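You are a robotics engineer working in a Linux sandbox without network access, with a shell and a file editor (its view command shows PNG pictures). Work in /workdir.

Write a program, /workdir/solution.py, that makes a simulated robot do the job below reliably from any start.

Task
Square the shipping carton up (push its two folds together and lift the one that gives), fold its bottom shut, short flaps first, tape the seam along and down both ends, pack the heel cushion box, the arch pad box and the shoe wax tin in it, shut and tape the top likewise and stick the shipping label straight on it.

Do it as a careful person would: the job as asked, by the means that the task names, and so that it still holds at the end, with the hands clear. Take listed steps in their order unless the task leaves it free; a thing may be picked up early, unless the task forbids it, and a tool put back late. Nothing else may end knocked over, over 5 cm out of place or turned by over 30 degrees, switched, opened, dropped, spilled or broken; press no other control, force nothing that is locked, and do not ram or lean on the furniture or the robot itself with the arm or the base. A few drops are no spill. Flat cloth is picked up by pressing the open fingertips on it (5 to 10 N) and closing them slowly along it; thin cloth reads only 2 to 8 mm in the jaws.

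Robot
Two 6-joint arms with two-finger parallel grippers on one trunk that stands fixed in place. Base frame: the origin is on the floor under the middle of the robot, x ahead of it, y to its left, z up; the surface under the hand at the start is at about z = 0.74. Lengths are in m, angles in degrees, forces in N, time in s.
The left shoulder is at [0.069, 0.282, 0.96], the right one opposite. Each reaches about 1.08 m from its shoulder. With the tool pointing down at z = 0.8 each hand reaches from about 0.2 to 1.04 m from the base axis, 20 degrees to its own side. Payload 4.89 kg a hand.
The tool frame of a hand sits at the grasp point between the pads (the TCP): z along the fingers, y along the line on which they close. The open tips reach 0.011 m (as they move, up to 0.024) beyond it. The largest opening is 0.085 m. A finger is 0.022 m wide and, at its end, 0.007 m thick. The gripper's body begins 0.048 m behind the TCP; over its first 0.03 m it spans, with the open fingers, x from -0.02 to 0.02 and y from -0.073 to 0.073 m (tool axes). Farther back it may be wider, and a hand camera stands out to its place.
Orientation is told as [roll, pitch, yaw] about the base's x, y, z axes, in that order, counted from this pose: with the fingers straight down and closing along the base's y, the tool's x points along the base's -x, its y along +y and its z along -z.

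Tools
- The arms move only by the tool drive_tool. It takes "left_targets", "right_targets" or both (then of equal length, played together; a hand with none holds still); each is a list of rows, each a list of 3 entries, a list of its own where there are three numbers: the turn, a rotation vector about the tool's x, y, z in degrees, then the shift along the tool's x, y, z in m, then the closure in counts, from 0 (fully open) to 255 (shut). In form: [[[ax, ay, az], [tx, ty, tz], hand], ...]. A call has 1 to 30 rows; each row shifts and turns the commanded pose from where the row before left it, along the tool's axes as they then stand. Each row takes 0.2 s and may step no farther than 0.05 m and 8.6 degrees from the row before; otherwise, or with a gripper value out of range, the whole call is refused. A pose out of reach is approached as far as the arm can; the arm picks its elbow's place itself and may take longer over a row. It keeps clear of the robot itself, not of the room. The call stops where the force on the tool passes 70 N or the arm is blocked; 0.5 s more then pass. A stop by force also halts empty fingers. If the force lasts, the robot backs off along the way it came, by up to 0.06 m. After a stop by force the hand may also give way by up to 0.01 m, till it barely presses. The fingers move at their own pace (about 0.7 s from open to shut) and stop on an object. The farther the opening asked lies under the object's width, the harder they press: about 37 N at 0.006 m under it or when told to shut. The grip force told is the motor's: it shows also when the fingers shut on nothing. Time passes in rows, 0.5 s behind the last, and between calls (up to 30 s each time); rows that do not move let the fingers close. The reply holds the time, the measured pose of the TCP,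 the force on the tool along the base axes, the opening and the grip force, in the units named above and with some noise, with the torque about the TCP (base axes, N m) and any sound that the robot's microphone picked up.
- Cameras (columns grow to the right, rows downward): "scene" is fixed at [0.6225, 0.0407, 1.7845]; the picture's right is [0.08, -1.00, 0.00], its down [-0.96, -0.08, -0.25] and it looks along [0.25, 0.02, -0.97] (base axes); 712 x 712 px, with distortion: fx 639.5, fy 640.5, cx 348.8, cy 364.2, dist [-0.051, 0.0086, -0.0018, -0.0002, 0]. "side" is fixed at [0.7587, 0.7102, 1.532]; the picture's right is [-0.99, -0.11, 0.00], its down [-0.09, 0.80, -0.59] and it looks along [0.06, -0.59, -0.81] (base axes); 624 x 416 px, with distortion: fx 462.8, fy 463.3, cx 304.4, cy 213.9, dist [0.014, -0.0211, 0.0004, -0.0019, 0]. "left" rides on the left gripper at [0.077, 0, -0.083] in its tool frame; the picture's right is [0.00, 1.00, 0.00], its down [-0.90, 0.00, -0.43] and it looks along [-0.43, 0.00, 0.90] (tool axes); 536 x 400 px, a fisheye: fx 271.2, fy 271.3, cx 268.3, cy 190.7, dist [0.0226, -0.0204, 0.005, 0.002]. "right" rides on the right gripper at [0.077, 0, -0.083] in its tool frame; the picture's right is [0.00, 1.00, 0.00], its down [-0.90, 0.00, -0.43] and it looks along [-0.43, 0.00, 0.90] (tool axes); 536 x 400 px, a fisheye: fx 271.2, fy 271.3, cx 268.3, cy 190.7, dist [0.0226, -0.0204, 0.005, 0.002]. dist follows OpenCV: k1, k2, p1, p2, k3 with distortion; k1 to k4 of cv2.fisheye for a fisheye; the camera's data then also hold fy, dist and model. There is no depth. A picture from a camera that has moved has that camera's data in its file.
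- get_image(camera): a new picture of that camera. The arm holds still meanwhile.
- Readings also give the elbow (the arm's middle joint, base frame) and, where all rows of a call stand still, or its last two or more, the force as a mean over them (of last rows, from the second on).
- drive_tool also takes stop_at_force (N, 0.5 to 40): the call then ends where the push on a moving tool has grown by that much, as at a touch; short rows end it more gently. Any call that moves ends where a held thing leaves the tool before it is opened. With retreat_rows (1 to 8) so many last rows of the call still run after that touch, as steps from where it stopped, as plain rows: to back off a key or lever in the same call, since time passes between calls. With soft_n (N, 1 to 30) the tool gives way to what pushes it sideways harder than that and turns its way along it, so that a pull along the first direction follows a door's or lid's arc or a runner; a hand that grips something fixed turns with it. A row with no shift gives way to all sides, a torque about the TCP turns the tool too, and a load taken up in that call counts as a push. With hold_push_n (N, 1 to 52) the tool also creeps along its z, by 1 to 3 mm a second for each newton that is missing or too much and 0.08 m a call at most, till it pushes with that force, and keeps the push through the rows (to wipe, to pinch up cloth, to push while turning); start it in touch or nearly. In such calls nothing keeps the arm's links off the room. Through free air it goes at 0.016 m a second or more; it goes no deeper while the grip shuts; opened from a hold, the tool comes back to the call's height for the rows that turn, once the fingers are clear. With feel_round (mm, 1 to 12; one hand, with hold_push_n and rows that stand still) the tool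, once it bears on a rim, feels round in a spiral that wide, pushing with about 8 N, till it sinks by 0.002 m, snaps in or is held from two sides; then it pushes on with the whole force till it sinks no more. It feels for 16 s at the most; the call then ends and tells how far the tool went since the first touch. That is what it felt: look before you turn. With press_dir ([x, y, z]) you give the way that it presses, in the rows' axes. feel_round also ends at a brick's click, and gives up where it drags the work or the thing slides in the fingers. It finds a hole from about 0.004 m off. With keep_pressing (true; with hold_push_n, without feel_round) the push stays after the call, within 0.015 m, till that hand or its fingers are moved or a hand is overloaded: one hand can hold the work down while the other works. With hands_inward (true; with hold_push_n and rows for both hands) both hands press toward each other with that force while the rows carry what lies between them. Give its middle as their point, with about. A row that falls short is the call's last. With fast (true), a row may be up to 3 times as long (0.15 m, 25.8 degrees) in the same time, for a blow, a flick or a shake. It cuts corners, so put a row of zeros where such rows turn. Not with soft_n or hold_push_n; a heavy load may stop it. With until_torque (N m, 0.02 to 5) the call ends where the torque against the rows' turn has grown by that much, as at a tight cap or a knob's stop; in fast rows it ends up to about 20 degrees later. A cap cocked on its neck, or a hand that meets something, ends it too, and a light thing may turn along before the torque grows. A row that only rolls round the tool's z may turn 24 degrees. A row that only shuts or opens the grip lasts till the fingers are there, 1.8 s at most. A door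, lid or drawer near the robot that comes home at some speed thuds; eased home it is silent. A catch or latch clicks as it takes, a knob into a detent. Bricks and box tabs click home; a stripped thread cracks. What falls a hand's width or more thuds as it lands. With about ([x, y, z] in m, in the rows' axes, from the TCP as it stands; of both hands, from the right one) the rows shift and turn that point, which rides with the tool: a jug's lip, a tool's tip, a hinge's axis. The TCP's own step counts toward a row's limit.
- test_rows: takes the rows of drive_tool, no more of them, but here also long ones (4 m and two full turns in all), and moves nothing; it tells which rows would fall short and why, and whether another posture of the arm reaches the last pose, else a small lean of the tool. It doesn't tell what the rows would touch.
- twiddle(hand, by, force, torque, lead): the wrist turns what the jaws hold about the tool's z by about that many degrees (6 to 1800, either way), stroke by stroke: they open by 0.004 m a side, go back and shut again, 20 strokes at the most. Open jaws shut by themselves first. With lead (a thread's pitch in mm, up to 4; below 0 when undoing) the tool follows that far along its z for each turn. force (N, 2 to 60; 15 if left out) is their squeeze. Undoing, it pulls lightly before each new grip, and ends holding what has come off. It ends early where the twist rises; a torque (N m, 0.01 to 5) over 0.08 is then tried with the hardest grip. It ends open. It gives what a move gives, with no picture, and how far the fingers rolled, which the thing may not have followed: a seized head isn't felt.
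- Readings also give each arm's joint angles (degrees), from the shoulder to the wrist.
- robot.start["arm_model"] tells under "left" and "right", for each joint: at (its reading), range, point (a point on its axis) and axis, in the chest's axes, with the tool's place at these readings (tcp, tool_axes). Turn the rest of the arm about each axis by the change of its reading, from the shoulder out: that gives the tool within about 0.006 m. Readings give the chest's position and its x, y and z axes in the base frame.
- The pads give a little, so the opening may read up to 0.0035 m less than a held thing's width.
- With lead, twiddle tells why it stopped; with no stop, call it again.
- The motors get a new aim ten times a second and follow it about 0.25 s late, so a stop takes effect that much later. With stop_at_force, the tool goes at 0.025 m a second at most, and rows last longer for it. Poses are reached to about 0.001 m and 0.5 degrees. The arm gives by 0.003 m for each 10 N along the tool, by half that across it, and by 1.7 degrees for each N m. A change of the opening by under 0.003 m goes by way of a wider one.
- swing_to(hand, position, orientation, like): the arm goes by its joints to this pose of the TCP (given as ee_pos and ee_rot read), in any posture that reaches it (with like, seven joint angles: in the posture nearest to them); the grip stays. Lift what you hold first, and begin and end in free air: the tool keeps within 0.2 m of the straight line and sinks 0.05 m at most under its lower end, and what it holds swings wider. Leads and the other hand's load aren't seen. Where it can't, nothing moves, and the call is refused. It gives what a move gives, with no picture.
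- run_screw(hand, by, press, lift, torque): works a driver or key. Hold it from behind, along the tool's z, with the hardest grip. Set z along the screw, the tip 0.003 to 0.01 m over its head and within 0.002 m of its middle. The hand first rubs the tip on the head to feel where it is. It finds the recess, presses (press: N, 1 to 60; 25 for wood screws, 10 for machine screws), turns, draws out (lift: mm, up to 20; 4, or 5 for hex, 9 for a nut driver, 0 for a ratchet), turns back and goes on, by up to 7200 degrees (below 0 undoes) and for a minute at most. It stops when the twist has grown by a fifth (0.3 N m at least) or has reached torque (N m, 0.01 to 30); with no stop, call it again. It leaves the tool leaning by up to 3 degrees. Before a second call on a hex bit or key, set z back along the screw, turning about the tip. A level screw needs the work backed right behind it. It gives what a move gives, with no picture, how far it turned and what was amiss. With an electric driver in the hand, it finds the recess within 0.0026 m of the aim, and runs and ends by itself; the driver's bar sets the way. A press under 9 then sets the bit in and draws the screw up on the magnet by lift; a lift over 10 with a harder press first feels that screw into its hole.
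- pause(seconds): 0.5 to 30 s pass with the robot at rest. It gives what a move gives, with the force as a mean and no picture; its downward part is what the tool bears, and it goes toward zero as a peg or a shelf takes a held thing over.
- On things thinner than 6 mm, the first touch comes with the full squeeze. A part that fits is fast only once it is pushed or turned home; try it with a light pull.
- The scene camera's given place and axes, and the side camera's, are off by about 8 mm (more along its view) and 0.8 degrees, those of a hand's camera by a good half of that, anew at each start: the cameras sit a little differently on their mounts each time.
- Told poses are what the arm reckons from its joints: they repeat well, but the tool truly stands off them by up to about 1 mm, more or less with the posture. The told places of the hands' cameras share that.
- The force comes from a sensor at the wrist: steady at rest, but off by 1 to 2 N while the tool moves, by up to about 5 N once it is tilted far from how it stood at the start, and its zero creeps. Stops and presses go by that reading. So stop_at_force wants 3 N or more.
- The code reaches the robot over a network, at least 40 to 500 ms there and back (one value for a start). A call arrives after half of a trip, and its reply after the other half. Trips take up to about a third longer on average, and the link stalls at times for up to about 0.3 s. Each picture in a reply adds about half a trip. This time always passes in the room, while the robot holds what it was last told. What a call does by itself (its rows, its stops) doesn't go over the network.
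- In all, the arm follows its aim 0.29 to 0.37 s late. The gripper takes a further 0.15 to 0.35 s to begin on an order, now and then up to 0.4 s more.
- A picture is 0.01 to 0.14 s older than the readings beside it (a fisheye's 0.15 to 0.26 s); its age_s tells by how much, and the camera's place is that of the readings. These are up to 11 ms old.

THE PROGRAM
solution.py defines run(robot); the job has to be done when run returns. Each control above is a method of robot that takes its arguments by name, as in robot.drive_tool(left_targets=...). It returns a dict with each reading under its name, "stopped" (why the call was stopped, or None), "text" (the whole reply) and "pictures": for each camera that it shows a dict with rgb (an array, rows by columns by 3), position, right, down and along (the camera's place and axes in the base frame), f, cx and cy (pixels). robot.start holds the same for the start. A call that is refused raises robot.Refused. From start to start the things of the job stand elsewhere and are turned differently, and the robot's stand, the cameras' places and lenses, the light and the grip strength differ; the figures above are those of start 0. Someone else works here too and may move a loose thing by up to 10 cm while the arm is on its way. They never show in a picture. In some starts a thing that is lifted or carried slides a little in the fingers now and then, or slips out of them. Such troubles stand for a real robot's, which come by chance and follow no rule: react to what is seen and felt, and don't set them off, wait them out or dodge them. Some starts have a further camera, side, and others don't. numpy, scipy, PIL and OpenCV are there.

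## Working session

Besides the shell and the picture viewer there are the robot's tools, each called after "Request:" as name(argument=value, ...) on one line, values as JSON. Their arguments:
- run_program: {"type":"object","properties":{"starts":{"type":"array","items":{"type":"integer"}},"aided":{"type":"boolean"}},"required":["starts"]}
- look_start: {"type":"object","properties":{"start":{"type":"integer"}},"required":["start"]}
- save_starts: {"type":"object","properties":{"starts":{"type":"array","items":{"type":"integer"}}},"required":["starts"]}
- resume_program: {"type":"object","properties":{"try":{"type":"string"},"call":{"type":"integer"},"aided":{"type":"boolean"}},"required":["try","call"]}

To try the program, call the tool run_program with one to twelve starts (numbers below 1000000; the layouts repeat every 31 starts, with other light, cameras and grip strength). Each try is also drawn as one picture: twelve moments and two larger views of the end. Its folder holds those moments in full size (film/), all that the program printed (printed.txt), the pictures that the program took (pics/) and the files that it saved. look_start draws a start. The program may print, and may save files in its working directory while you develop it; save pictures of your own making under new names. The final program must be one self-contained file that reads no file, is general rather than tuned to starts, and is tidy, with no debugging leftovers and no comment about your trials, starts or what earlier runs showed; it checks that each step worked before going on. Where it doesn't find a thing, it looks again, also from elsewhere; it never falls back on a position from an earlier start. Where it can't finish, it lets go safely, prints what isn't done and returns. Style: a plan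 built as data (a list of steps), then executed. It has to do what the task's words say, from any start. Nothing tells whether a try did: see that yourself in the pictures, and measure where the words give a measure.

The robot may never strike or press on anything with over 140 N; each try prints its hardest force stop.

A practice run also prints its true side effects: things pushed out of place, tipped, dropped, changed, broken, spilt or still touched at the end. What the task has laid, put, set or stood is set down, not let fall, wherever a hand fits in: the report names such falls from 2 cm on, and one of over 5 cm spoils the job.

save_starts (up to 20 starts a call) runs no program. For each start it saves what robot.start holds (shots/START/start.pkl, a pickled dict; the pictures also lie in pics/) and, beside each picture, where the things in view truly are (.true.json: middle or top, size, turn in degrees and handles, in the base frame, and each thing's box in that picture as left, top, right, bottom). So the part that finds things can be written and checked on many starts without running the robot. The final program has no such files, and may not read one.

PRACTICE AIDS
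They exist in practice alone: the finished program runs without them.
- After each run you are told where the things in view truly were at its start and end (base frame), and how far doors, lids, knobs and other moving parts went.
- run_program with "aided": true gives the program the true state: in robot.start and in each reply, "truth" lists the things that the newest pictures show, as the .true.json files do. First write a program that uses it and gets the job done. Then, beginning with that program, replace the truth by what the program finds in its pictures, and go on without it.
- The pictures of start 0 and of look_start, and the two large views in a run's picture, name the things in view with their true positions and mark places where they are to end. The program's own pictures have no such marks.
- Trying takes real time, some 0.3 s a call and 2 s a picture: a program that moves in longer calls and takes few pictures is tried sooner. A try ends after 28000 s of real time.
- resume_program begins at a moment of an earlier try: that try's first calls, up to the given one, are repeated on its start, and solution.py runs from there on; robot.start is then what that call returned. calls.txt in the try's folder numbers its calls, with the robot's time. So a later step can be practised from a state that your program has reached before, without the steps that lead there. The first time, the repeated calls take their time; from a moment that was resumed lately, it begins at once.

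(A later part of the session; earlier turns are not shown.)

```bash
cd /workdir && cat dev/sight.py
```

```text
# ------------------------------------------------------------------ shapes

BOARD, LENGTH, WIDTH, FLAP = 0.0035, 0.22, 0.18, 0.09
SHORT_HINGE, LONG_HINGE = 0.047, 0.051
HALF_LENGTH, HALF_WIDTH, HALF_HEIGHT = LENGTH / 2 + BOARD, WIDTH / 2 + BOARD, LONG_HINGE + BOARD / 2
LABEL_LENGTH, LABEL_WIDTH, FEEDER_TOP = 0.138, 0.092, 0.815
ROLL, HANDLE = vec(-0.101, 0.058, 0), vec(-0.221, 0.035, 0)
SQUARE = np.array([[[-1, -1, z], [1, -1, z], [1, 1, z], [-1, 1, z]] for z in (-1, 1)]) / 2
ROUND = np.array([[[cosd(a), sind(a), z] for a in range(0, 360, 12)] for z in (-1, 1)]) / 2

Part = namedtuple('Part', 'corners colour outlined', defaults=(None, True))


def block(centre, size, R=EYE, form=SQUARE):
    return centre + (form * size) @ R.T


def yawed(deg):
    c, s = cosd(deg), sind(deg)
    return np.array([[c, -s, 0], [s, c, 0], [0, 0, 1]])


def placed(parts, origin, R):
    return [part._replace(corners=origin + part.corners @ R.T) for part in parts]


def carton_parts(shear, bottom, top):
    """Walls and flaps round the carton's middle: x toward its top, y along it, z from front to back."""
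    slant = vec(0, -cosd(shear), sind(shear))
    parts = []
    for sign in (-1, 1):
        for is_long, along, out, middle in ((0, slant, np.cross(slant, X), Y * LENGTH / 2), (1, Y, Z, slant * WIDTH / 2)):
            length, hinge = (LENGTH, LONG_HINGE) if is_long else (WIDTH, SHORT_HINGE)
            out, middle = sign * out, sign * (middle + out * BOARD / 2)
            parts.append(Part(block(middle, (2 * hinge, length + 0.002, BOARD), np.column_stack([X, along, out])), 'card'))
            for end, angles in ((-X, bottom), (X, top)):
                c, s = cosd(angles[is_long]), sind(angles[is_long])
                axes = np.column_stack([end * c - out * s, along, out * c + end * s])
                centre = middle + end * hinge + axes[:, 0] * FLAP / 2
                parts.append(Part(block(centre, (FLAP, length - 0.005, BOARD), axes), 'card'))
    return parts


def gun_parts():
    """The tape gun round its roller: x toward its nose, y toward its blade."""
    return [Part(block(ROLL, (0.074, 0.074, 0.054), form=ROUND), 'red'),
            Part(block(HANDLE, (0.138, 0.022, 0.032)), 'red'),
            Part(block(ROLL, (0.104, 0.104, 0.048), form=ROUND), None, False),
            Part(block(vec(-0.02, 0.01, 0), (0.064, 0.044, 0.058)), None, False)]


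class Thing:
    """Something on the bench: place is x, y, yaw and whatever else its shape depends on."""
    symmetry, grain, spread = 180, 0.008, (0.05, 0.05, 30)

    def __init__(self, name, place):
        self.name, self.place = name, np.array(place, float)

    def foot(self):
        return vec(self.place[0], self.place[1], TABLE)

    def axes(self):
        return yawed(self.place[2])

    def parts(self, place=None):
        place = self.place if place is None else place
        return placed(self.shape(*place[3:]), vec(place[0], place[1], TABLE), yawed(place[2]))

    def box(self):
        corners = np.vstack([part.corners.reshape(-1, 3) for part in self.shape(*self.place[3:])])
        low, high = corners.min(0), corners.max(0)
        return Box(self.foot() + self.axes() @ (low + high) / 2, self.axes(), high - low)


class Carton(Thing):
    """Its place goes on with the angle between its walls and the angles of the upper short and long flaps."""
    grain, spread = 0.012, (0.05, 0.05, 30, 0, 0, 0)
    tipped, bottom_shut = 0, False

    def shape(self, shear, short, long):
        bottom = (short, long) if self.tipped == 90 else (90 * self.bottom_shut,) * 2
        top = (short, long) if self.tipped == 270 else (0, 0)
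        return placed(carton_parts(shear, bottom, top), Z * self.height(shear), rot(Y, self.tipped))

    def height(self, shear=None):
        """How high its middle is over the bench."""
        lying = BOARD + WIDTH / 2 * sind(self.place[3] if shear is None else shear)
        return {90: LONG_HINGE + FLAP, 270: HALF_HEIGHT}.get(self.tipped, lying)

    def middle(self):
        return self.foot() + Z * self.height()


class Article(Thing):
    """One of the goods; its place goes on with the height at which it stands."""
    spread = (0.05, 0.05, 30, 0.004)

    def __init__(self, name, size, colour, form=SQUARE):
        super().__init__(name, (0, 0, 0, 0.009))
        self.size, self.colour, self.form = np.array(size), colour, form
        if form is ROUND:
            self.symmetry, self.spread = 1, (0.05, 0.05, 0, 0.004)

    def shape(self, lift):
        return [Part(block(Z * (lift + self.size[2] / 2), self.size, form=self.form), 'printed ' + self.colour)]


class Gun(Thing):
    symmetry = 360

    def shape(self):
        return placed(gun_parts(), Z * 0.029, EYE)


class Feeder(Thing):
    """The label feeder, placed by its label."""

    def shape(self):
        top = FEEDER_TOP - TABLE
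        return [Part(block(Z * top, (LABEL_LENGTH, LABEL_WIDTH, 0.0004)), 'white'),
                Part(block(vec(0.014, 0, top / 2 - 0.0005), (0.118, 0.12, top - 0.001)), None, False)]


# ------------------------------------------------------------------ vision

COLOURS = {'card': (1, 0.5, 0, -0.12, 0.3), 'red': (1, -0.4, 0, 0.05, 0.55), 'yellow': (-0.3, 1, 0, 0.47, 0.77),
           'blue': (-0.3, -1, 0, -0.15, 0.25), 'white': (0, -1, 1, -0.2, 0.3), 'tape': (0, 1, 0, 0.5, 0.8)}
MAT_TONE, EDGE_BLUR = vec(-0.3, 0.25, 0), 0.55
CAMERA_SLACK = {'scene': (0.008, 0.8), 'left': (0.005, 0.5), 'right': (0.005, 0.5)}


def ramp(value, low, high):
    return np.clip((value - low) / (high - low), 0, 1)


def faces(corners):
    """Outward normals of a prism's sides, floor and lid, and a point of each."""
    low, high = corners
    edges = np.roll(low, -1, 0) - low
    lid = np.cross(edges[0], edges[1])
    normals, points = np.vstack([np.cross(edges, high[0] - low[0]), lid, lid]), np.vstack([low, low[0], high[0]])
    return normals * np.sign(((points - corners.mean((0, 1))) * normals).sum(1))[:, None], points


def ray_depths(eye, rays, corners):
    """How far each ray goes before it meets a prism."""
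    normals, points = faces(corners)
    closing = rays @ normals.T
    depth = ((points - eye) * normals).sum(1) / np.where(closing == 0, 1e-30, closing)
    enter, leave = np.where(closing < 0, depth, 0).max(1), np.where(closing < 0, np.inf, depth).min(1)
    return np.where(enter < leave, enter, np.inf)


def all_corners(parts):
    return np.vstack([part.corners.reshape(-1, 3) for part in parts])


class View:
    """A picture, its camera, and a mask of where the arms leave it free."""

    def __init__(self, name, picture, arms, fixes, mats):
        self.name, self.fixes, self.maps = name, fixes, {}
        self.told = np.array(picture['position']), np.array([picture[k] for k in ('right', 'down', 'along')])
        self.focus, self.centre = vec(picture['f'], picture.get('fy', picture['f'])), vec(picture['cx'], picture['cy'])
        self.fisheye = picture.get('model') == 'fisheye'
        self.dist = np.r_[picture.get('dist', []), np.zeros(5)]
        logs = np.log(cv2.GaussianBlur(np.asarray(picture['rgb'], np.float32), (0, 0), 0.8) + 4)
        self.tone = logs @ np.array([[1, 0, 0], [-1, 1, 1], [0, -1, 0]], np.float32)
        self.free = self.mask(arms)
        if name not in mats:
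            mats[name] = self.mat_tone()
        self.tone += (MAT_TONE - mats[name]).astype(np.float32)

    def pose(self, fix=None):
        fix = self.fixes[self.name] if fix is None else fix
        position, axes = self.told
        return position + fix[:3] @ axes, Rotation.from_rotvec(fix[3:], degrees=True).as_matrix() @ axes

    def project(self, points, fix=None):
        position, axes = self.pose(fix)
        x, y, z = np.moveaxis((points - position) @ axes.T, -1, 0)
        k = self.dist
        if self.fisheye:
            r = np.hypot(x, y) + 1e-12
            a = np.arctan2(r, z)
            b = np.minimum(a * a, 1.8)
            scale = a * (1 + b * (k[0] + b * (k[1] + b * (k[2] + b * k[3])))) / r
            flat = x * scale, y * scale
        else:
            x, y = x / np.maximum(z, 1e-3), y / np.maximum(z, 1e-3)
            b = np.minimum(x * x + y * y, 1)
            scale = 1 + b * (k[0] + b * (k[1] + b * k[4]))
            flat = x * scale + 2 * k[2] * x * y + k[3] * (b + 2 * x * x), y * scale + k[2] * (b + 2 * y * y) + 2 * k[3] * x * y
        return np.stack(flat, -1) * self.focus + self.centre

    def mask(self, arms):
        free = np.zeros(self.tone.shape[:2], np.uint8)
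        cv2.circle(free, tuple(self.centre.astype(int)), int(self.focus[0] * (1.03 if self.fisheye else 2)), 1, -1)
        free[:3], free[-3:], free[:, :3], free[:, -3:] = 0, 0, 0, 0
        eye, axes = self.pose()
        rays = arms[:, :3] - eye
        distance = np.linalg.norm(rays, axis=1)
        ahead = (rays @ axes[2] > 0.3 * distance) & (distance > arms[:, 3] + 0.015)
        rays, radius = rays[ahead] / distance[ahead, None], ((arms[:, 3] + 0.004) / distance + 0.008)[ahead]
        across = np.cross(rays, axes[0])
        rims = rays[:, None] + 2 * radius[:, None, None] * (ROUND[0, ::3, :2] @ np.stack([across, np.cross(rays, across)], 1))
        for rim in self.project(eye + rims):
            cv2.fillConvexPoly(free, rim.clip(-5000, 5000).astype(np.int32), 0)
        return free.astype(np.float32)

    def mat_tone(self):
        """The colour of the green bench mat, which serves as the white balance."""
        grid = np.stack(np.meshgrid(np.arange(0.62, 1.0, 0.01), np.arange(-0.55, 0.6, 0.01), TABLE), -1).reshape(-1, 1, 3)
        pixels = self.project(grid)
        tones = self.read(self.tone, pixels)[self.read(self.free, pixels) > 0.5]
        tones = tones[(tones[:, 1] > np.median(tones[:, 1]) - 0.25) & (tones[:, 2] > np.median(tones[:, 2]) - 0.8)]
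        return np.median(tones[tones[:, 0] < np.percentile(tones[:, 0], 40)], axis=0)

    @staticmethod
    def read(image, pixels):
        return cv2.remap(image, pixels.astype(np.float32), None, cv2.INTER_LINEAR)

    def share(self, colour):
        """For each pixel, from 0 to 1, how much it shows of a colour."""
        if colour not in self.maps and colour.startswith('printed '):
            ground = self.share(colour.split()[1])
            near = cv2.dilate(cv2.blur(ground, (3, 3)), cv2.getStructuringElement(cv2.MORPH_ELLIPSE, (25, 25)))
            both = np.maximum(ground, self.share('white') * ramp(near, 0.2, 0.6))
            self.maps[colour] = cv2.morphologyEx(both, cv2.MORPH_CLOSE, np.ones((3, 3), np.uint8))
        elif colour not in self.maps:
            *weights, low, high = COLOURS[colour]
            lit = ramp(self.tone[..., 2] + np.maximum(self.tone[..., 0], 0)
                       + np.maximum(-self.tone[..., 1], 0), -1.3, -0.9)
            self.maps[colour] = (ramp(self.tone @ np.array(weights), low, high) * lit).astype(np.float32)
        return self.maps[colour]

    def outline(self, parts, others=(), spacing=0.008):
        """Points where a shape stands out against its background, as shares between two of its corners."""
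        eye, rows, first = self.pose()[0], [], 0
        for index, part in enumerate(parts):
            n = part.corners.shape[1]
            if part.outlined:
                normals, points = faces(part.corners)
                front, flat = ((eye - points) * normals).sum(1) > 0, part.corners.reshape(-1, 3)
                for i in range(n):
                    j = (i + 1) % n
                    for a, b, face in ((i, j, n), (n + i, n + j, n + 1), (j, n + j, j)):
                        count = int(np.linalg.norm(flat[a] - flat[b]) / spacing + 0.6) if front[i] != front[face] else 0
                        rows += [(first + a, first + b, (c + 0.5) / count, index) for c in range(count)]
            first += 2 * n
        marks = Marks(self, np.array(rows).reshape(-1, 4), parts)
        colours = np.array([str(part.colour) for part in parts])
        keep = np.ones(len(rows), bool)
        for offset in (0.5, 3):
            rays = marks.points + marks.outward * (offset * marks.pixel)[:, None] - eye
            for part in parts:
                depth = ray_depths(eye, rays, part.corners)
                keep &= (depth == np.inf) | ((depth > 0.97) & (colours[marks.part] != str(part.colour)))
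            for part in others:
                keep &= ray_depths(eye, rays, part.corners) > 0.97
        return Marks(self, marks.rows[keep], parts)


class Marks:
    """Outline points of a shape in one view, and where the picture shows an edge near each."""

    def __init__(self, view, rows, parts):
        self.view, self.rows, self.part = view, rows, rows[:, 3].astype(int)
        self.colours = np.array([str(part.colour) for part in parts])[self.part]
        corners = all_corners(parts)
        self.points = self.at(corners)
        rays = self.points - view.pose()[0]
        self.pixel = np.linalg.norm(rays, axis=1) / view.focus[0]
        self.along = corners[rows[:, 1].astype(int)] - self.points
        outward = np.cross(self.along, rays)
        middles = np.array([part.corners.mean((0, 1)) for part in parts])[self.part]
        side = np.sign(((self.points - middles) * outward).sum(1))
        self.outward = outward * (side / np.linalg.norm(outward, axis=1))[:, None]

    def at(self, corners):
        a, b = corners[self.rows[:, 0].astype(int)], corners[self.rows[:, 1].astype(int)]
        return a + (b - a) * self.rows[:, 2:3]

    def read(self, pixels):
        values = np.zeros(pixels.shape[:2], np.float32)
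        for colour in set(self.colours):
            values[self.colours == colour] = self.view.read(self.view.share(colour), pixels[self.colours == colour])
        return values

    def measure(self, reach):
        """Looks for the edge within reach of each point."""
        view, count = self.view, len(self.rows)
        start = view.project(self.points)
        tangent = view.project(self.points + 0.01 * self.along) - start
        tangent /= np.linalg.norm(tangent, axis=1)[:, None] + 1e-12
        self.normal = tangent[:, ::-1] * (1, -1)
        self.normal *= np.sign(((view.project(self.points + 0.001 * self.outward) - start) * self.normal).sum(1))[:, None]
        steps = np.clip(reach / self.pixel, 3, 40)[:, None] * np.linspace(-2, 2, 49)
        pixels = start[:, None] + steps[..., None] * self.normal[:, None]
        profile = sum(self.read(pixels + shift * tangent[:, None]) for shift in (-1.5, 0, 1.5)) / 3
        sums = np.cumsum(profile, axis=1)
        middle = np.arange(12, 37)
        narrow, wide = ((2 * sums[:, middle] - sums[:, middle - w] - sums[:, middle + w] - profile[:, middle]
                         + profile[:, middle - w]) / w for w in (4, 11))
        best = np.argmax(np.minimum(narrow * 1.5, wide) * (1 - 0.3 * np.linspace(-1, 1, 25) ** 2) + 0.3 * narrow, axis=1)
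        index = np.arange(count)
        near = (best + 12)[:, None] + np.arange(-9, 9)
        drop = np.maximum(profile[index[:, None], near] - profile[index[:, None], near + 1], 0) ** 1.5
        drop *= np.hanning(20)[1:-1]
        offset = ((steps[index[:, None], near] + steps[index[:, None], near + 1]) / 2 * drop).sum(1) / (drop.sum(1) + 1e-9)
        self.edge = start + (offset[:, None] - EDGE_BLUR) * self.normal
        self.seen = view.read(view.free, pixels[:, 16:33:8]).min(1) > 0.5
        self.found = self.seen & (wide[index, best] > 0.25)
        return self

    def errors(self, corners, fix=None):
        """Distances in pixels between the shape's outline and the edges found."""
        return ((self.view.project(self.at(corners), fix) - self.edge) * self.normal).sum(1)[self.found]


Fit = namedtuple('Fit', 'place share grip')


def measured_marks(views, parts, others, reach):
    marks = [view.outline(parts, others) for view in views]
    return [m.measure(reach) for m in marks if len(m.rows)]


def refine(thing, place, views, others=(), reaches=(0.016, 0.008, 0.004)):
    """Fits a thing's outline to the pictures; tells how much of it agrees and how firmly that fixes the place."""
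    spread = np.array(thing.spread, float)
    loose = np.flatnonzero(spread)
    start, offsets = np.array(place, float), np.zeros(len(loose))

    def moved(offsets):
        result = start.copy()
        result[loose] += offsets * spread[loose]
        return result

    for reach in reaches:
        marks = measured_marks(views, thing.parts(moved(offsets)), others, reach)
        if sum(m.found.sum() for m in marks) < 8:
            return Fit(start, 0, 0)

        def errors(offsets):
            corners = all_corners(thing.parts(moved(offsets)))
            return np.concatenate([m.errors(corners) for m in marks] + [offsets * reach * 400])

        result = least_squares(errors, offsets, loss='soft_l1', f_scale=reach * 100, max_nfev=8, x_scale='jac')
        offsets = result.x
    place = moved(offsets)
    corners = all_corners(thing.parts(place))
    good = [np.abs(m.errors(corners)) < np.maximum(1.3, 0.0025 / m.pixel[m.found]) for m in marks]
    normals = np.vstack([m.outward[m.found][g] for m, g in zip(marks, good)])[:, :2]
    return Fit(place, len(normals) / sum(m.seen.sum() for m in marks), np.linalg.eigvalsh(normals.T @ normals)[0])


def search(thing, views, centre, extent, yaws, count=3):
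    """The few places in a region at which the pictures look most like the thing."""
    xs, ys = (np.arange(c - e, c + e + 1e-6, thing.grain) for c, e in zip(centre, extent))
    shifts = np.stack(np.meshgrid(xs - centre[0], ys - centre[1], 0.0, indexing='ij'), -1).reshape(-1, 3)
    scores = np.zeros((len(yaws), len(shifts)))
    for score, yaw in zip(scores, yaws):
        parts = thing.parts(np.r_[centre[:2], yaw, thing.place[3:]])
        for view in views:
            marks = view.outline(parts)
            if len(marks.rows):
                marks = Marks(view, marks.rows[::len(marks.rows) // 28 + 1], parts)
                inner, outer = (view.project((marks.points + side * thing.grain * marks.outward)[:, None] + shifts)
                                for side in (-0.8, 0.8))
                score += ((marks.read(inner) - marks.read(outer)) * view.read(view.free, outer)).mean(0)
    places = []
    for _ in range(count):
        i, j = np.unravel_index(scores.argmax(), scores.shape)
        places.append(np.r_[centre[:2] + shifts[j, :2], yaws[i], thing.place[3:]])
        scores[:, np.linalg.norm(shifts - shifts[j], axis=1) < 3 * thing.grain] = -1
    return places


def calibrate(carton, views, fixes):
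    """Finds how the cameras truly sit, from several views of the flat carton."""
    names = sorted({view.name for view in views})
    scale = np.array([np.repeat(CAMERA_SLACK[name], 3) for name in names])
    state = np.r_[carton.place[:3], (np.array([fixes[name] for name in names]) / scale).ravel()]
    for reach in (0.02, 0.008, 0.004, 0.003):
        marks = measured_marks(views, carton.parts(), (), reach)

        def errors(state):
            corners = all_corners(carton.parts(np.r_[state[:3], carton.place[3:]]))
            trial = dict(zip(names, state[3:].reshape(-1, 6) * scale))
            return np.concatenate([m.errors(corners, trial[m.view.name]) for m in marks] + [state[3:] * 0.6])

        state = least_squares(errors, state, loss='soft_l1', f_scale=reach * 150, max_nfev=8, x_scale='jac').x
        carton.place[:3] = state[:3]
        fixes.update(zip(names, state[3:].reshape(-1, 6) * scale))
```

```bash
cd /workdir && cat dev/ops.py dev/dbg.py tools/b.sh tools/dry.py
```

```text
def squeeze_pose(hand,out,kap=45,pitch=45,o=0.05):
    s=SIDE[hand]; R=frame(vec(cosd(pitch),0,-sind(pitch))*cosd(kap)-s*Y*sind(kap),s*Y)
    return Pose.tip(s*Y*(0.1135+out)+R[:,0]*0.011,R,o)
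def squeeze(c,Q,out,**k): return {h:squeeze_pose(h,out,**k).placed(c,Q) for h in HANDS}
def flap_pose(c,n,half,top,ang,r,R,out=0.0,along=0,o=0.0):
    u=Z*cosd(ang)-n*sind(ang); m=n*cosd(ang)+Z*sind(ang)
    P=c+n*half+Z*top+u*r+m*(0.0035+out)+along
    corners=np.array([R@vec(x,y,0) for x in(-.011,.011) for y in(-.007-o/2,.007+o/2)])
    return Pose.tip(P-m*(corners@m).min(),R,o)

ROLLER=0.011
def gun_grasp(beta=10,u=-0.185,o=0.0,flip=1):
    """hand pose in the gun frame (u,w,k)"""
    return Pose(vec(u,0.035,0.0),frame(vec(sind(beta),0,-cosd(beta)),-X*flip),o)
GUN_BALLS=np.vstack([balls_along((0,0,-0.016),(0,0,0.016),0.011),balls_along((-0.16,0.035,0),(-0.28,0.035,0),0.016),balls_along((-0.025,0.02,-0.012),(-0.06,0.04,-0.012),0.016),balls_along((-0.025,0.02,0.012),(-0.06,0.04,0.012),0.016)]+
   [np.array([[-0.101+0.04*cosd(a),0.058+0.04*sind(a),k,0.014] for a in range(0,360,30) for k in(-0.017,0.017)]+[[-0.101,0.058,0,0.033]])])
def gun_load(g): return np.c_[(GUN_BALLS[:,:3]-g.p)@g.R,GUN_BALLS[:,3]]
def gun_axes(t,gam):
    u=-(cosd(gam)*t+sind(gam)*Z); k=np.cross(Z,t); return np.column_stack([u,np.cross(k,u),k])
def gun_at(g,top,t,s,z,gam,side=0): return g.placed(top+t*s+Z*z+np.cross(Z,t)*side,gun_axes(t,gam))
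def lean_pose(P,lean,x,o):
    """tip at P, wrist leaning by the horizontal vector lean (degrees), camera toward x"""
    a=np.linalg.norm(lean); z=-Z*cosd(a)-(unit(lean)*sind(a) if a else 0); R=frame(z,x)
    low=min((R@vec(i,j,0))[2] for i in(-.011,.011) for j in(-.007-o/2,.007+o/2))
    return Pose.tip(P-Z*low,R,o)
def flap_axes(n,tilt=22,lean=15): return rot(Y,-lean)@frame(-Z*cosd(tilt)-n*sind(tilt),n)
def rest(r):
    return {h:Pose(vec(0.55,0.33*SIDE[h],1.1),DOWN,r.aim[h].o) for h in HANDS}
CAM_AT=vec(0.077,0,-0.083); CAM_AXES=np.array([[0,1,0],[-0.902,0,-0.432],[-0.432,0,0.902]])
def view_pose(eye,target,up,o=OPEN):
    """hand pose that puts its camera at eye, looking at target, the picture's top toward up"""
    z=unit(target-eye); d=-unit(up-z*(up@z)); R=np.column_stack([np.cross(d,z),d,z])@CAM_AXES
    R=frame(R[:,2],R[:,0]); return Pose(eye-R@CAM_AT,R,o)
def any_view(r,hand,eye,target):
    best=None
    for a in range(0,360,15):
        P=view_pose(eye,target,rot(Z,a)@X+Z*0.3); sc=min(slack(joints(hand,P)),r.room_gap(r.body(hand,P))*1000,25)
        if best is None or sc>best[0]: best=(sc,P)
    print('view',best[0]); return best[1]
def pinch_pose(P,d,pitch,o=0,side=-1):
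    return Pose.tip(P,frame(d*cosd(pitch)-Z*sind(pitch),np.cross(Z,d)*side),0).opened(o)
def lab(r,tag):
    show(r,tag); L=truth(r).get('shipping label'); print('   ',L and {k:v for k,v in L.items() if k not in('name','box')})

# ---- development helpers
_log=open('log.txt','w')
def print(*a): _log.write(' '.join(str(v) for v in a)+'\n'); _log.flush()
np.set_printoptions(precision=4,suppress=True,linewidth=200)
def show(r,tag='',hs=HANDS):
    l=r.reading; out='%s t=%.1f'%(tag,l['t'])
    for h in hs: out+=' |%s %s F%s o%.1f'%(h[0],' '.join('%.1f'%(v*1000) for v in l[h+'_ee_pos']),' '.join('%.1f'%v for v in l[h+'_contact_force']),l[h+'_opening']*1000)
    if l.get('stopped'): out+=' STOP '+str(l['stopped'])[:110]
    for ln in l['text'].split('\n'):
        if 'sound' in ln or 'hear' in ln: out+=' '+ln
    print(out)
def truth(r):
    if not r.reading.get('truth') and r.reading['text']=='': return {'shipping carton':{'centre':[0.681,-0.011,0.881],'yaw':-39,'tilt':0}}
    T=r.reading.get('truth') or []
    return {t['name']:t for t in T}
WATCH=['shipping carton']
def tell(r,tag=''):
    o=[]
    for n,t in truth(r).items():
        m=n.replace('shipping ','').replace('carton ','')
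        if 'now' in t and abs(t['now'])<0.6: pass
        elif 'now' in t: o.append('%s=%.0f'%(''.join(w[0] for w in m.split()),t['now']))
        elif n in WATCH: o.append('%s%s y%s t%s'%(m,t['centre'],t.get('yaw'),t.get('tilt')))
    print('  T',tag,' '.join(sorted(o)))
def pic(r,cam):
    x=r.robot.get_image(camera=cam)
    if 'left_ee_pos' in x: r.reading=x
    return x['pictures'][cam]
def guarded(f):
    def run(robot):
        r=Rig(robot)
        try: f(r)
        except Failure as e:
            print('FAIL',e); show(r); print([l for l in r.reading['text'].split('\n') if 'reach' in l]); tell(r); pic(r,'side')
    return run
def room2(r):
    r.room={'table':Box((1.1,0,TABLE-0.1),EYE,(1.05,3,0.2)),'feeder':Box((0.712,-0.34,0.778),EYE,(0.145,0.12,0.076)),
      'gun':Box((0.888,-0.405,0.769),EYE,(0.125,0.31,0.058)),'board':Box((0.865,0.37,0.765),rot(Z,9),(0.15,0.22,0.05)),'card':Box((1.2,0,0.9),EYE,(0.25,0.7,0.32))}
#!/bin/bash
cat /workdir/dev/core.py /workdir/dev/dbg.py "$@" > /workdir/solution.py; python3 -m py_compile /workdir/solution.py && echo built
# dry.py left_pos left_rot left_open right_pos right_rot right_open | or state file
import sys,os,json,time,pickle
src=open('/workdir/solution.py').read(); os.chdir('/tmp')
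ns={}; exec(compile(src,'solution.py','exec'),ns)
import builtins; ns['print']=builtins.print; globals().update({k:v for k,v in ns.items() if k not in('print','__builtins__','run')})
class Fake:
    class Refused(Exception): pass
    def __init__(s,st):
        s.t=0; s.n=0; s.P={h:Pose(st[h+'_ee_pos'],Rotation.from_euler('xyz',st[h+'_ee_rot'],degrees=True).as_matrix()@DOWN,st[h+'_opening']) for h in HANDS}; s.start=s.rd(); s.rig=None
    def rd(s):
        d={'t':s.t,'stopped':None,'text':'','truth':[],'pictures':{c:None for c in('side','scene','left','right')}}
        for h in HANDS:
            d[h+'_ee_pos']=s.P[h].p.tolist(); d[h+'_ee_rot']=Rotation.from_matrix(s.P[h].R@DOWN).as_euler('xyz',degrees=True).tolist(); d[h+'_opening']=s.P[h].o; d[h+'_contact_force']=[0,0,0]; d[h+'_ft_torque']=[0,0,0]; d[h+'_grip_force']=0; d[h+'_joint angles']=[]
        return d
    def pause(s,seconds): s.t+=seconds; return s.rd()
    def get_image(s,camera): return s.rd()
    def drive_tool(s,left_targets=None,right_targets=None,**kw):
        T={h:t for h,t in zip(HANDS,(left_targets,right_targets)) if t}; s.n+=1; n=len(next(iter(T.values()))); worst={}
        f=sys._getframe()
        while f and 'self' not in f.f_locals or not hasattr(f.f_locals.get('self'),'room'): f=f.f_back
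        rig=f.f_locals['self']
        while f.f_back and f.f_code.co_name in('play','move','travel','grip'): f=f.f_back
        for i in range(n):
            for h,t in T.items():
                a,d,g=t[i]; P=s.P[h]; k=3 if kw.get('fast') else 1
                assert np.linalg.norm(d)<=0.05*k and np.linalg.norm(a)<=8.6*k,(a,d)
                q0=joints(h,P); s.P[h]=P=Pose(P.p+P.R@d,P.R@Rotation.from_rotvec(np.radians(a)).as_matrix(),OPEN*(1-g/255)); q=joints(h,P)
                if slack(q)<0: worst[h+' limit']=np.round(q)
                if np.abs(q-q0).max()>30*k: worst[h+' jump']=np.round(q-q0)
            B={h:rig.body(h,s.P[h]) for h in HANDS}
            G={'arms':ball_gap(*B.values())}; G.update({h[0]+'-'+k:b.gap(B[h]) for h in T for k,b in rig.room.items()})
            for k,v in G.items():
                if v<0.012: worst[k]=round(float(min(v,worst.get(k,1))),4)
        s.t+=0.2*n+0.8
        if worst: print('   !! call',s.n,f.f_code.co_name,'line',f.f_lineno,worst)
        return s.rd()
if __name__=='__main__':
    a=sys.argv[1]
    st=pickle.load(open(a,'rb')) if a.endswith('.pkl') else json.load(open(a))
    t=time.process_time(); F=Fake(st); ns['run'](F); print('calls',F.n,'sim',round(F.t),'cpu',round(time.process_time()-t,1))
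```

```bash
cd /workdir && for f in e2 e4 e5 e6 tp e8 e10 e11 e12 s1; do echo "#### $f"; cat dev/$f.py; done
```

```text
#### e2
def run(robot):
    b=Bot(robot,{'left':100,'right':100})
    RR=lambda a,p=0: rot(X,a)@rot(Y,p)@rpy(0,0,-90)
    B=V(0.725,-0.050,0.743)
    def pose(th,r=0.16):
        t=np.radians(th); u=V(0,-np.cos(t),np.sin(t)); n=V(0,-np.sin(t),-np.cos(t)); R=RR(0,-15)
        if th<90: tip=B+u*0.18-Y*0.014-Z*(0.18-r)
        else: tip=B+u*r+n*0.003-Y*0.011
        return at(tip,R,255)
    RL=rpy(0,-55,0)
    b.move(left=[at(V(0.55,0.2,0.85),RL),at(V(0.56,0.07,0.79),RL),at(V(0.618,0.07,0.765),RL)],right=[at(V(0.725,-0.235,0.93),RR(0,-15)),at(V(0.725,-0.235,0.82),RR(0,-15))]); b.show()
    b.move(left=(b.p['left']-Z*0.02,None),stop_at_force=4); b.show('pin')
    b.move(left=(b.p['left']-Z*0.004,None)); b.show('pin'); b.tell()
    cur=32
    for top in (90,110,130,145,160):
        b.move(right=[pose(t) for t in list(range(cur,top,10))+[top]],step=0.04,hold=2); b.show(top); b.tell()
        if top in(90,145): b.pic('side')
        b.move(right=[pose(t) for t in list(range(top-10,35,-10))+[32]],step=0.04,hold=2); b.show('rel'); b.tell()
    b.pause(10); b.tell(); b.pic('side')
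#### e4
@guarded
def run(r):
    room2(r)
    c=vec(0.737,0.091,0.8335); Q=rot(Z,9.3)
    r.room['carton']=Box(c,Q,(0.282,0.23,0.19))
    r.move({'left':r.aim['left']+vec(-0.02,0,0.015),'right':r.aim['right']+vec(0,0,0.05)},{'left':r.aim['left']+vec(-0.09,0,0.06)})
    r.travel(squeeze(c,Q,0.03)); show(r,'pre')
    r.move(squeeze(c,Q,-0.005),step=0.01); show(r,'sq'); tell(r); pic(r,'side'); del r.room['carton']
    W=[]
    for f in np.linspace(0,1,13):
        cc=c*(1-f)+vec(0.74,0.03,0)*f; cc[2]=0.74+0.141*sind(90*f)+0.0935*cosd(90*f)+0.015
        W.append(squeeze(cc,rot(Z,9.3*(1-f))@rot(Y,90*f),-0.005))
    r.move(*W); show(r,'up'); tell(r)
    c=vec(0.74,0.03,0.881); Q=rot(Y,90)
    r.move(squeeze(c,Q,-0.005),step=0.005); show(r,'down'); tell(r)
    r.move(squeeze(c,Q,0.025),step=0.01); show(r,'rel'); tell(r); pic(r,'side')
    r.room['carton']=Box(c,EYE,(0.19,0.23,0.282))
    c=vec(0.74,0.03,0.74); top=0.141+0.047
    FP=lambda ang,out=0: {h:flap_pose(c,SIDE[h]*Y,0.11,top,ang,0.06,rot(Y,-15)@frame(-Z*cosd(22)-SIDE[h]*Y*sind(22),SIDE[h]*Y),out) for h in HANDS}
    r.travel(FP(0,out=0.025)); show(r); del r.room['carton']
    cur=0
    for ang,t in((90,0),(90,8),(115,0),(115,8)):
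        r.move(*[FP(a) for a in np.linspace(cur,ang,8)]); show(r,ang); tell(r)
        if t: r.pause(t); tell(r)
        if ang==115 and t: pic(r,'side')
        r.move(*[FP(a) for a in np.linspace(ang,10,8)]); tell(r,'rel'); cur=10
    pic(r,'side'); tell(r)
#### e5
@guarded
def run(r):
    room2(r); WATCH.append('red tape gun')
    for h in HANDS: r.aim[h].o=0
    c=vec(0.74,0.025,0.881); Q=rot(Z,-2)
    r.room['carton']=Box(c,Q,(0.19,0.23,0.282))
    r.move({h:r.aim[h]+vec(0,0.03*SIDE[h],0.02) for h in HANDS})
    S=lambda c,Q,out: squeeze(c,Q,out,kap=35,pitch=60)
    r.travel(S(c,Q,0.025)); r.move(S(c,Q,-0.005),step=0.01); del r.room['carton']
    c1=vec(0.74,0.06,0.881)
    r.move(*[S(c+(c1-c)*f+Z*0.012,rot(Z,-2+52*f),-0.005) for f in np.linspace(0,1,9)])
    c=c1; Q=rot(Z,50); r.move(S(c,Q,-0.005),step=0.005); r.move(S(c,Q,0.025),step=0.01); show(r,'yawed'); tell(r)
    r.room['carton']=Box(c,Q,(0.19,0.23,0.282))
    c=vec(0.74,0.06,TABLE); t=Q@Y; k=np.cross(Z,t)
    N={'left':t,'right':-t}
    FP=lambda ang,out=0: {h:flap_pose(c,N[h],0.11,0.188,ang,0.06,flap_axes(N[h],15,15),out) for h in HANDS}
    r.travel(FP(0,out=0.025)); del r.room['carton']
    r.move(*[FP(a) for a in np.linspace(30,125,8)]); show(r,'short'); tell(r); r.pause(4)
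    r.move(*[FP(a) for a in np.linspace(110,10,6)]); tell(r,'rel')
    r.room['carton']=Box(c+Z*0.141,Q,(0.19,0.23,0.282))
    N={'left':-k,'right':k}
    FP=lambda ang,out=0: {h:flap_pose(c,N[h],0.09,0.192,ang,0.06,flap_axes(N[h],15,15),out) for h in HANDS}
    r.move({h:r.aim[h]+vec(0,0,0.05) for h in HANDS})
    r.travel(FP(0,out=0.025)); del r.room['carton']
    r.move(FP(0),step=0.01)
    for a0,a1 in((5,15),(20,30),(40,60),(70,90)):
        r.move(*[FP(a) for a in np.linspace(a0,a1,3)],dwell=2); show(r,a1); tell(r)
    pic(r,'side'); r.pause(4)
    r.move(*[FP(a) for a in np.linspace(80,10,6)]); tell(r,'rel'); pic(r,'side')
    r.room['carton']=Box(c+Z*0.141,Q,(0.19,0.23,0.282))
    r.move({h:r.aim[h]+vec(0,0,0.05) for h in HANDS})
    T=c+Z*0.1955
    g=gun_grasp(10,flip=-1); G=g.placed(vec(0.9395,-0.2625,0.769),np.column_stack([Y,-X,Z]))
    H=lambda z,o: lean_pose(T+t*0.06+Z*z,t*20,t,o)
    r.travel({'left':H(0.1,0.085),'right':G.opened(0.06).back(0.08)}); del r.room['carton']
    r.move({'left':H(0.05,0.085)},{'left':H(0.003,0.055)},step=0.012); show(r,'hold'); tell(r)
    r.move({'left':H(-0.003,0.055)},step=0.012); show(r,'hold'); tell(r); pic(r,'side'); pic(r,'right')
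    del r.room['gun']
    r.move({'right':G.opened(0.06)},step=0.02); r.move({'right':G},dwell=4); show(r,'grip'); pic(r,'right'); tell(r)
    r.move({'right':G+Z*0.02},{'right':G+vec(-0.02,0,0.12)},step=0.02); show(r,'lift'); pic(r,'right'); tell(r); print(r.reading['right_ft_torque'])
    r.load['right']=gun_load(g); r.room['carton']=Box(c+Z*0.098,Q,(0.19,0.23,0.196))
    r.travel({'right':gun_at(g,T,t,-0.15,-0.055,105)}); show(r,'ready'); pic(r,'right'); tell(r); pic(r,'side'); pic(r,'left'); print(r.reading['right_ft_torque'])
#### e6
@guarded
def run(r):
    room2(r); WATCH.append('red tape gun')
    for h in HANDS: r.aim[h].o=0
    c=vec(0.739,0.0605,TABLE); Q=rot(Z,51); t=Q@Y; k=np.cross(Z,t)
    r.room['carton']=Box(c+Z*0.141,Q,(0.19,0.23,0.282))
    r.move({h:r.aim[h]+vec(0,0,0.05) for h in HANDS})
    T=c+Z*0.1955
    A=lambda z: lean_pose(c+Z*(0.1915+z)-k*0.04,k*1,-k,0.085)
    RB=frame(-Z*cosd(22)-k*sind(22),k)
    B=lambda ang,rr=0.075,out=0: flap_pose(c,k,0.09,0.192,ang,rr,RB,out,-t*0.0,0.05)
    r.travel({'left':A(0.11),'right':B(0,0.084,out=0.025)}); del r.room['carton']
    r.move({'left':A(0.03)},{'left':A(-0.027)},step=0.025,dwell=2); show(r,'A'); tell(r); pic(r,'side')
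    for a0,a1 in((0,15),(25,45),(60,90)):
        r.move(*[{'right':B(a,0.084-0.03*a/90)} for a in np.linspace(a0,a1,3)],dwell=2); show(r,a1); tell(r)
    r.move({'right':r.aim['right']-Z*0.004},{'left':A(0.11)}); show(r,'B'); tell(r)
    RA=frame(-Z*cosd(15)+k*sind(15),-k)
    A2=lambda ang,rr=0.075,out=0: flap_pose(c,-k,0.09,0.192,ang,rr,RA,out,t*0.0,0.05)
    r.room['carton']=Box(c+Z*0.141-k*0.092,Q,(0.004,0.23,0.282))
    r.travel({'left':A2(0,0.08,out=0.02)}); del r.room['carton']
    r.move(*[{'left':A2(a,0.08-0.025*a/90)} for a in np.linspace(0,92,9)],dwell=2); show(r,'A2'); tell(r); r.pause(4)
    r.move(*[{'left':A2(a,0.055),'right':B(a,0.055)} for a in (70,50,30)]); r.move({h:r.aim[h]+Z*0.07 for h in HANDS}); tell(r,'rel'); pic(r,'side')
    cc=truth(r)['shipping carton']; Q=rot(Z,cc['yaw']+90); t=Q@Y; k=np.cross(Z,t); c=vec(*cc['centre'][:2],TABLE)-k*0.092; print(c,Q); T=c+Z*0.1955
    r.room['carton']=Box(c+Z*0.135,Q,(0.19,0.23,0.27))
    g=gun_grasp(10,flip=-1); G=g.placed(vec(0.9395,-0.2625,0.769),np.column_stack([Y,-X,Z]))
    H=lambda z,o: lean_pose(T+t*0.06+Z*z,t*20,t,o)
    r.travel({'left':H(0.1,0.085),'right':G.opened(0.06).back(0.08)}); r.room['carton']=Box(c+Z*0.098,Q,(0.19,0.23,0.196))
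    r.move({'left':H(0.05,0.085)},{'left':H(0.003,0.065)},step=0.012); show(r,'hold'); tell(r)
    r.move({'left':H(-0.005,0.065)},step=0.012); show(r,'hold'); tell(r); pic(r,'right')
    del r.room['gun']
    r.move({'right':G.opened(0.06)},step=0.02); r.move({'right':G},dwell=4); show(r,'grip'); pic(r,'right'); tell(r)
    r.move({'right':G+Z*0.02},{'right':G+vec(-0.02,0,0.12)},step=0.02); show(r,'lift'); pic(r,'right'); tell(r); print(r.reading['right_ft_torque'])
    r.load['right']=gun_load(g)
    r.travel({'right':gun_at(g,T,t,-0.15,-0.055,105)}); show(r,'ready'); pic(r,'right'); tell(r); pic(r,'side'); pic(r,'left'); print(r.reading['right_ft_torque'])
#### tp
class TP:
    def __init__(s,r,c,psi,top):
        s.r=r; s.t=rot(Z,psi)@Y; s.k=np.cross(Z,s.t); s.T=c+Z*top; s.g=gun_grasp(10,flip=-1); r.load['right']=gun_load(s.g); r.aim['right'].o=0; s.F0=s.L0=np.zeros(3)
    def GA(s,a,z,gam): return {'right':gun_at(s.g,s.T,s.t,a,z,gam)}
    def zero(s): s.F0=s.r.force('right')
    def st(s,tag):
        r,t,k,g=s.r,s.t,s.k,s.g
        P=r.measured('right'); p=P.p-P.R@g.R.T@g.p-s.T; f=r.force('right')-s.F0; l=r.force('left')-s.L0
        s.heard=' '.join(x for x in r.reading['text'].split('\n') if 'sound' in x or 'hear' in x)
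        tr=truth(r); cc=tr['shipping carton']; gg=tr.get('red tape gun'); d=''
        if gg: d=(g.R@P.R.T@(np.array(gg['centre'])-P.p)+g.p)*1e3; d='gun %.0f %.0f %.0f'%tuple(d)
        print(tag,'t%.0f roller s%.1f z%.1f k%.1f F s%.1f z%.1f k%.1f Tk%.2f o%.1f | L s%.1f z%.1f k%.1f'%(r.reading['t'],p@t*1e3,p[2]*1e3,p@k*1e3,f@t,f[2],f@k,np.array(r.reading['right_ft_torque'])@k,r.opening('right')*1e3,l@t,l[2],l@k),(r.reading['stopped'] or '')[:20],s.heard,'|',d,cc['centre'],cc['yaw'],cc['tilt'],[round(v['now']) for n,v in tr.items() if 'now' in v and ('front bottom' in n or 'back bottom' in n)]); return p
#### e8
@guarded
def run(r):
    room2(r); del r.room['gun']
    p=TP(r,vec(0.739,0.0602,TABLE),51,0.195); GA,st,t,k,T=p.GA,p.st,p.t,p.k,p.T; r.aim['left'].o=0.065
    Tk=lambda: np.array(r.reading['right_ft_torque'])@k
    r.move({'left':r.aim['left']-Z*0.005},GA(-0.135,-0.055,100),dwell=2); st('L'); p.zero(); T0=Tk(); s=-0.122
    for i in range(4):
        r.move(GA(s,-0.055,100),step=0.006,dwell=2); st('press'); f=(Tk()-T0)/0.175
        if f>5.3: break
        s+=min(0.006,(6.3-f)*0.0012)
    s0=s-f*0.0012; print('wall',s0)
    r.move(GA(s0+0.005,-0.04,100),GA(s0+0.005,-0.004,100),GA(s0+0.004,0.005,97),GA(s0+0.007,0.010,93),GA(s0+0.013,0.011,88),step=0.008,dwell=1); st('corner')
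    r.move(GA(s0+0.016,0.007,85),step=0.008,dwell=1); st('top')
    for s,gam in((-0.08,83),(-0.05,80),(-0.02,75)):
        r.move(GA(s,0.006,gam),step=0.012,dwell=1); st('top')
    r.room['carton']=Box(T-Z*0.098,rot(Z,51),(0.19,0.23,0.196))
    H=lambda z: lean_pose(T-k*0.065+t*0.0+Z*z,-k*8,-k,0.0)
    r.move({'left':r.aim['left'].back(0.04).opened(0.085)+t*0.02}); st('off')
    r.travel({'left':lean_pose(T-k*0.17+t*0.12+Z*0.1,-k*8,-k,0.0)})
    for s,gam in((0.03,55),(0.08,34)):
        r.move(GA(s,0.005,gam),step=0.012,dwell=1); st('top')
    r.travel({'left':H(0.03)},margin=0.012); r.move({'left':H(-0.006)},step=0.01,dwell=2); st('h2')
    e=s0+0.249
    r.move(GA(e-0.016,0.004,32),GA(e-0.008,0.004,30),step=0.012,dwell=1); st('edge')
    r.move(GA(e-0.002,0.003,30),GA(e+0.001,-0.004,30),step=0.005,dwell=1); st('corner')
    r.move(GA(e-0.002,-0.012,30),step=0.005,dwell=1); st('corner')
    for z in(-0.03,-0.05):
        r.move(GA(e-0.002,z,30),step=0.008,dwell=1); st('down')
    pic(r,'scene')
    for gam in(38,46,52,58,64,70):
        r.move(GA(e-0.001,-0.05,gam),turn=4,dwell=1); st('cut%d'%gam)
        if p.heard.replace('rip','').strip('heard:, ') or np.linalg.norm(r.force('right')-p.F0)>14: break
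    r.move(GA(e+0.03,-0.05,gam),step=0.008,dwell=1); st('away'); pic(r,'scene'); pic(r,'side')
    r.travel({'left':Pose(T+t*0.2-k*0.2+Z*0.0,frame(-t*0.5+k*0.7-Z*0.8,Z),0.085)}); pic(r,'left')
#### e10
@guarded
def run(r):
    room2(r); del r.room['gun']
    p=TP(r,vec(0.739,0.0602,TABLE),51,0.195); GA,st,t,k,T=p.GA,p.st,p.t,p.k,p.T; r.aim['left'].o=0.0
    p.F0=vec(0,0,-6.3)+t*1.5
    H=lambda z: lean_pose(T-k*0.065+t*0.0+Z*z,-k*8,-k,0.0)
    r.aim={'left':H(-0.006),**GA(0.08,0.005,34)}
    r.move(GA(0.095,0.006,8),step=0.012,turn=5,dwell=1); st('top')
    r.move(GA(0.108,0.005,2),step=0.006,dwell=1); st('top')
    r.move(GA(0.117,0.000,0),step=0.005,dwell=1); st('corner')
    r.move(GA(0.121,-0.007,0),step=0.005,dwell=1); st('corner')
    s=0.122
    for i in range(4):
        r.move(GA(s,-0.014,0),step=0.005,dwell=2); st('feel'); f=(r.force('right')-p.F0)@t
        if f>4: break
        s-=min(0.002,(5.5-f)*0.0004)
    for z in(-0.022,-0.035,-0.05):
        r.move(GA(s,z,0),step=0.008,dwell=1); st('down')
        if np.linalg.norm(r.force('right')-p.F0)>14: break
    for gam in(25,42,48,52,56,60):
        r.move(GA(s+0.002,-0.05,gam),turn=5,dwell=1); st('cut%d'%gam)
        if 'snap' in p.heard or np.linalg.norm(r.force('right')-p.F0)>14: break
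    r.move(GA(0.15,-0.05,gam),{'left':H(0.04)},step=0.012,dwell=1); st('away')
    r.room['carton']=Box(T-Z*0.098,rot(Z,51),(0.19,0.23,0.196))
    G=p.g.placed(vec(0.9395,-0.2625,0.769),np.column_stack([Y,-X,Z]))
    r.travel({'right':G+Z*0.06}); r.travel({'left':any_view(r,'left',T+t*0.3+Z*0.08,T+t*0.11-Z*0.03)}); pic(r,'left'); show(r); print(r.reading['right_ft_torque'])
    for z in(0.006,0.003,0.001,-0.001):
        r.move({'right':G+Z*z},step=0.02,dwell=2); show(r,z); print(r.reading['right_ft_torque'])
    r.load['right']=None; r.grip(right=0.06); r.move({'right':G.opened(0.06).back(0.08)}); pic(r,'right'); WATCH.append('red tape gun'); tell(r)
#### e11
@guarded
def run(r):
    room2(r); t=rot(Z,51)@Y;k=np.cross(Z,t);T=vec(0.74,0.0595,0.9338)
    r.room['carton']=Box(T-Z*0.098,rot(Z,51),(0.19,0.23,0.196))
    E=vec(0.640,-0.34,0.8155); P=E+X*0.016
    r.travel({'right':pinch_pose(P-X*0.045,X,20,0.03)},margin=0.015); pic(r,'right'); lab(r,'pre')
    r.move({'right':pinch_pose(P,X,20,0.03)},step=0.015); lab(r,'at'); pic(r,'right')
    r.move({'right':pinch_pose(P,X,20)},dwell=4); lab(r,'shut'); pic(r,'right')
    for dx,dz in((0,0.008),(0.001,0.02),(0.005,0.04),(0.012,0.06),(0.02,0.09),(0.02,0.13)):
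        r.move({'right':pinch_pose(P+X*dx+Z*dz,X,20)},step=0.01,may_stop=True); lab(r,'up')
        if dz in(0.02,0.06,0.13): pic(r,'right')
    pic(r,'side')
    r.load['right']=balls_along((0,0,0.07),(0,0,0.1),0.05)
    r.travel({'left':any_view(r,'left',T-k*0.22+Z*0.14,T+Z*0.06)})
    r.travel({'right':pinch_pose(T+t*0.053+k*0.03+Z*0.1,-t,30)},margin=0.015); lab(r,'over'); pic(r,'left'); pic(r,'right'); pic(r,'side')
#### e12
@guarded
def run(r):
    room2(r); t=rot(Z,51)@Y;k=np.cross(Z,t);T=vec(0.74,0.0595,0.9338); r.aim['right'].o=0
    r.room['carton']=Box(T-Z*0.098,rot(Z,51),(0.19,0.23,0.196))
    def L2(tag):
        lab(r,tag); L=truth(r).get('shipping label')
        if L: d=np.array(L['centre'])-T; print('      s%.1f k%.1f z%.1f'%(d@t*1e3,d@k*1e3,d[2]*1e3))
    r.load['right']=balls_along((0,0,0.07),(0,0,0.1),0.01)
    E=T-t*0.069+k*0.038
    A=lambda a,rr,p: {'right':pinch_pose(E+(t*cosd(a)+Z*sind(a))*rr,-t,p)}
    r.move(A(55,0.135,30),A(51,0.12,30),step=0.02,dwell=2); L2('near')
    for a,rr in((45,0.119),(32,0.12),(20,0.121),(12,0.121),(7,0.119)):
        r.move(A(a,rr,28),step=0.008,dwell=1); L2(a)
        if a in(32,7): pic(r,'left')
    pic(r,'right')
    H=lambda s,z,kk=0,o=0.05: {'left':lean_pose(E+t*s+k*kk+Z*z,-k*8-t*8,-t,o)}
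    r.travel(H(0.023,0.03),margin=0.015)
    r.move(H(0.023,-0.003),step=0.012,dwell=2); L2('p1'); r.move(H(0.023,0.01),H(0.06,0.01),H(0.06,-0.003),step=0.012,dwell=2); L2('p2'); pic(r,'right')
    r.load['right']=None
    P=r.aim['right']
    r.move({'right':P.opened(0.008)+Z*0.001},dwell=3); L2('open')
    for d in(0.008,0.016,0.024,0.04):
        r.move({'right':P.opened(0.008).back(d)+Z*0.001},step=0.006,dwell=1); L2('back'); 
        if d in(0.016,0.04): pic(r,'right')
    r.move(H(0.06,0.05)); L2('off'); pic(r,'side'); pic(r,'left')
#### s1
def view_pose(eye,target,o=OPEN):
    z=unit(target-eye); R=frame(z,Z+0.3*z*vec(1,1,0))@rot(Y,12)
    return Pose(eye-R@CAM_AT,R,o)
import pickle
@guarded
def run(r):
    r.room={'table':Box((1.1,0,TABLE),EYE,(1.05,3,0.3)),'card':Box((1.2,0,0.9),EYE,(0.36,2,0.32))}
    T=truth(r); out=[]
    def pics(cams):
        for c in cams:
            p=pic(r,c); out.append((c,p,dict(r.aim),truth(r),{k:v for k,v in r.reading.items() if k not in('pictures','truth')}))
    def vp(h,eye,target):
        z=unit(target-eye); R=frame(z,-z*vec(1,1,0))@rot(Y,11)
        P=Pose(eye-R@CAM_AT,R,OPEN); print(h,P.p,joints(h,P),slack(joints(h,P))); return P
    r.travel({h:vp(h,vec(0.55,0.03+0.3*SIDE[h],1.2),vec(0.82,0.03+0.28*SIDE[h],TABLE)) for h in HANDS}); r.pause(); pics(['scene','left','right'])
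    t=truth(r).get('shipping carton') or {'centre':[0.8,0.1,0],'yaw':-90}
    c=vec(*t['centre'][:2],TABLE)-rot(Z,t['yaw']+90)@Y*0.09
    for az in({'left':105,'right':200},{'left':160,'right':255}):
        r.travel({h:vp(h,c+rot(Z,a)@X*0.24+Z*0.37,c) for h,a in az.items()}); r.pause(); pics(['left','right'])
    show(r)
    pickle.dump([(c,p,{h:(a.p,a.R,a.o) for h,a in aim.items()},t,rd) for c,p,aim,t,rd in out],open('views.pkl','wb'))
```

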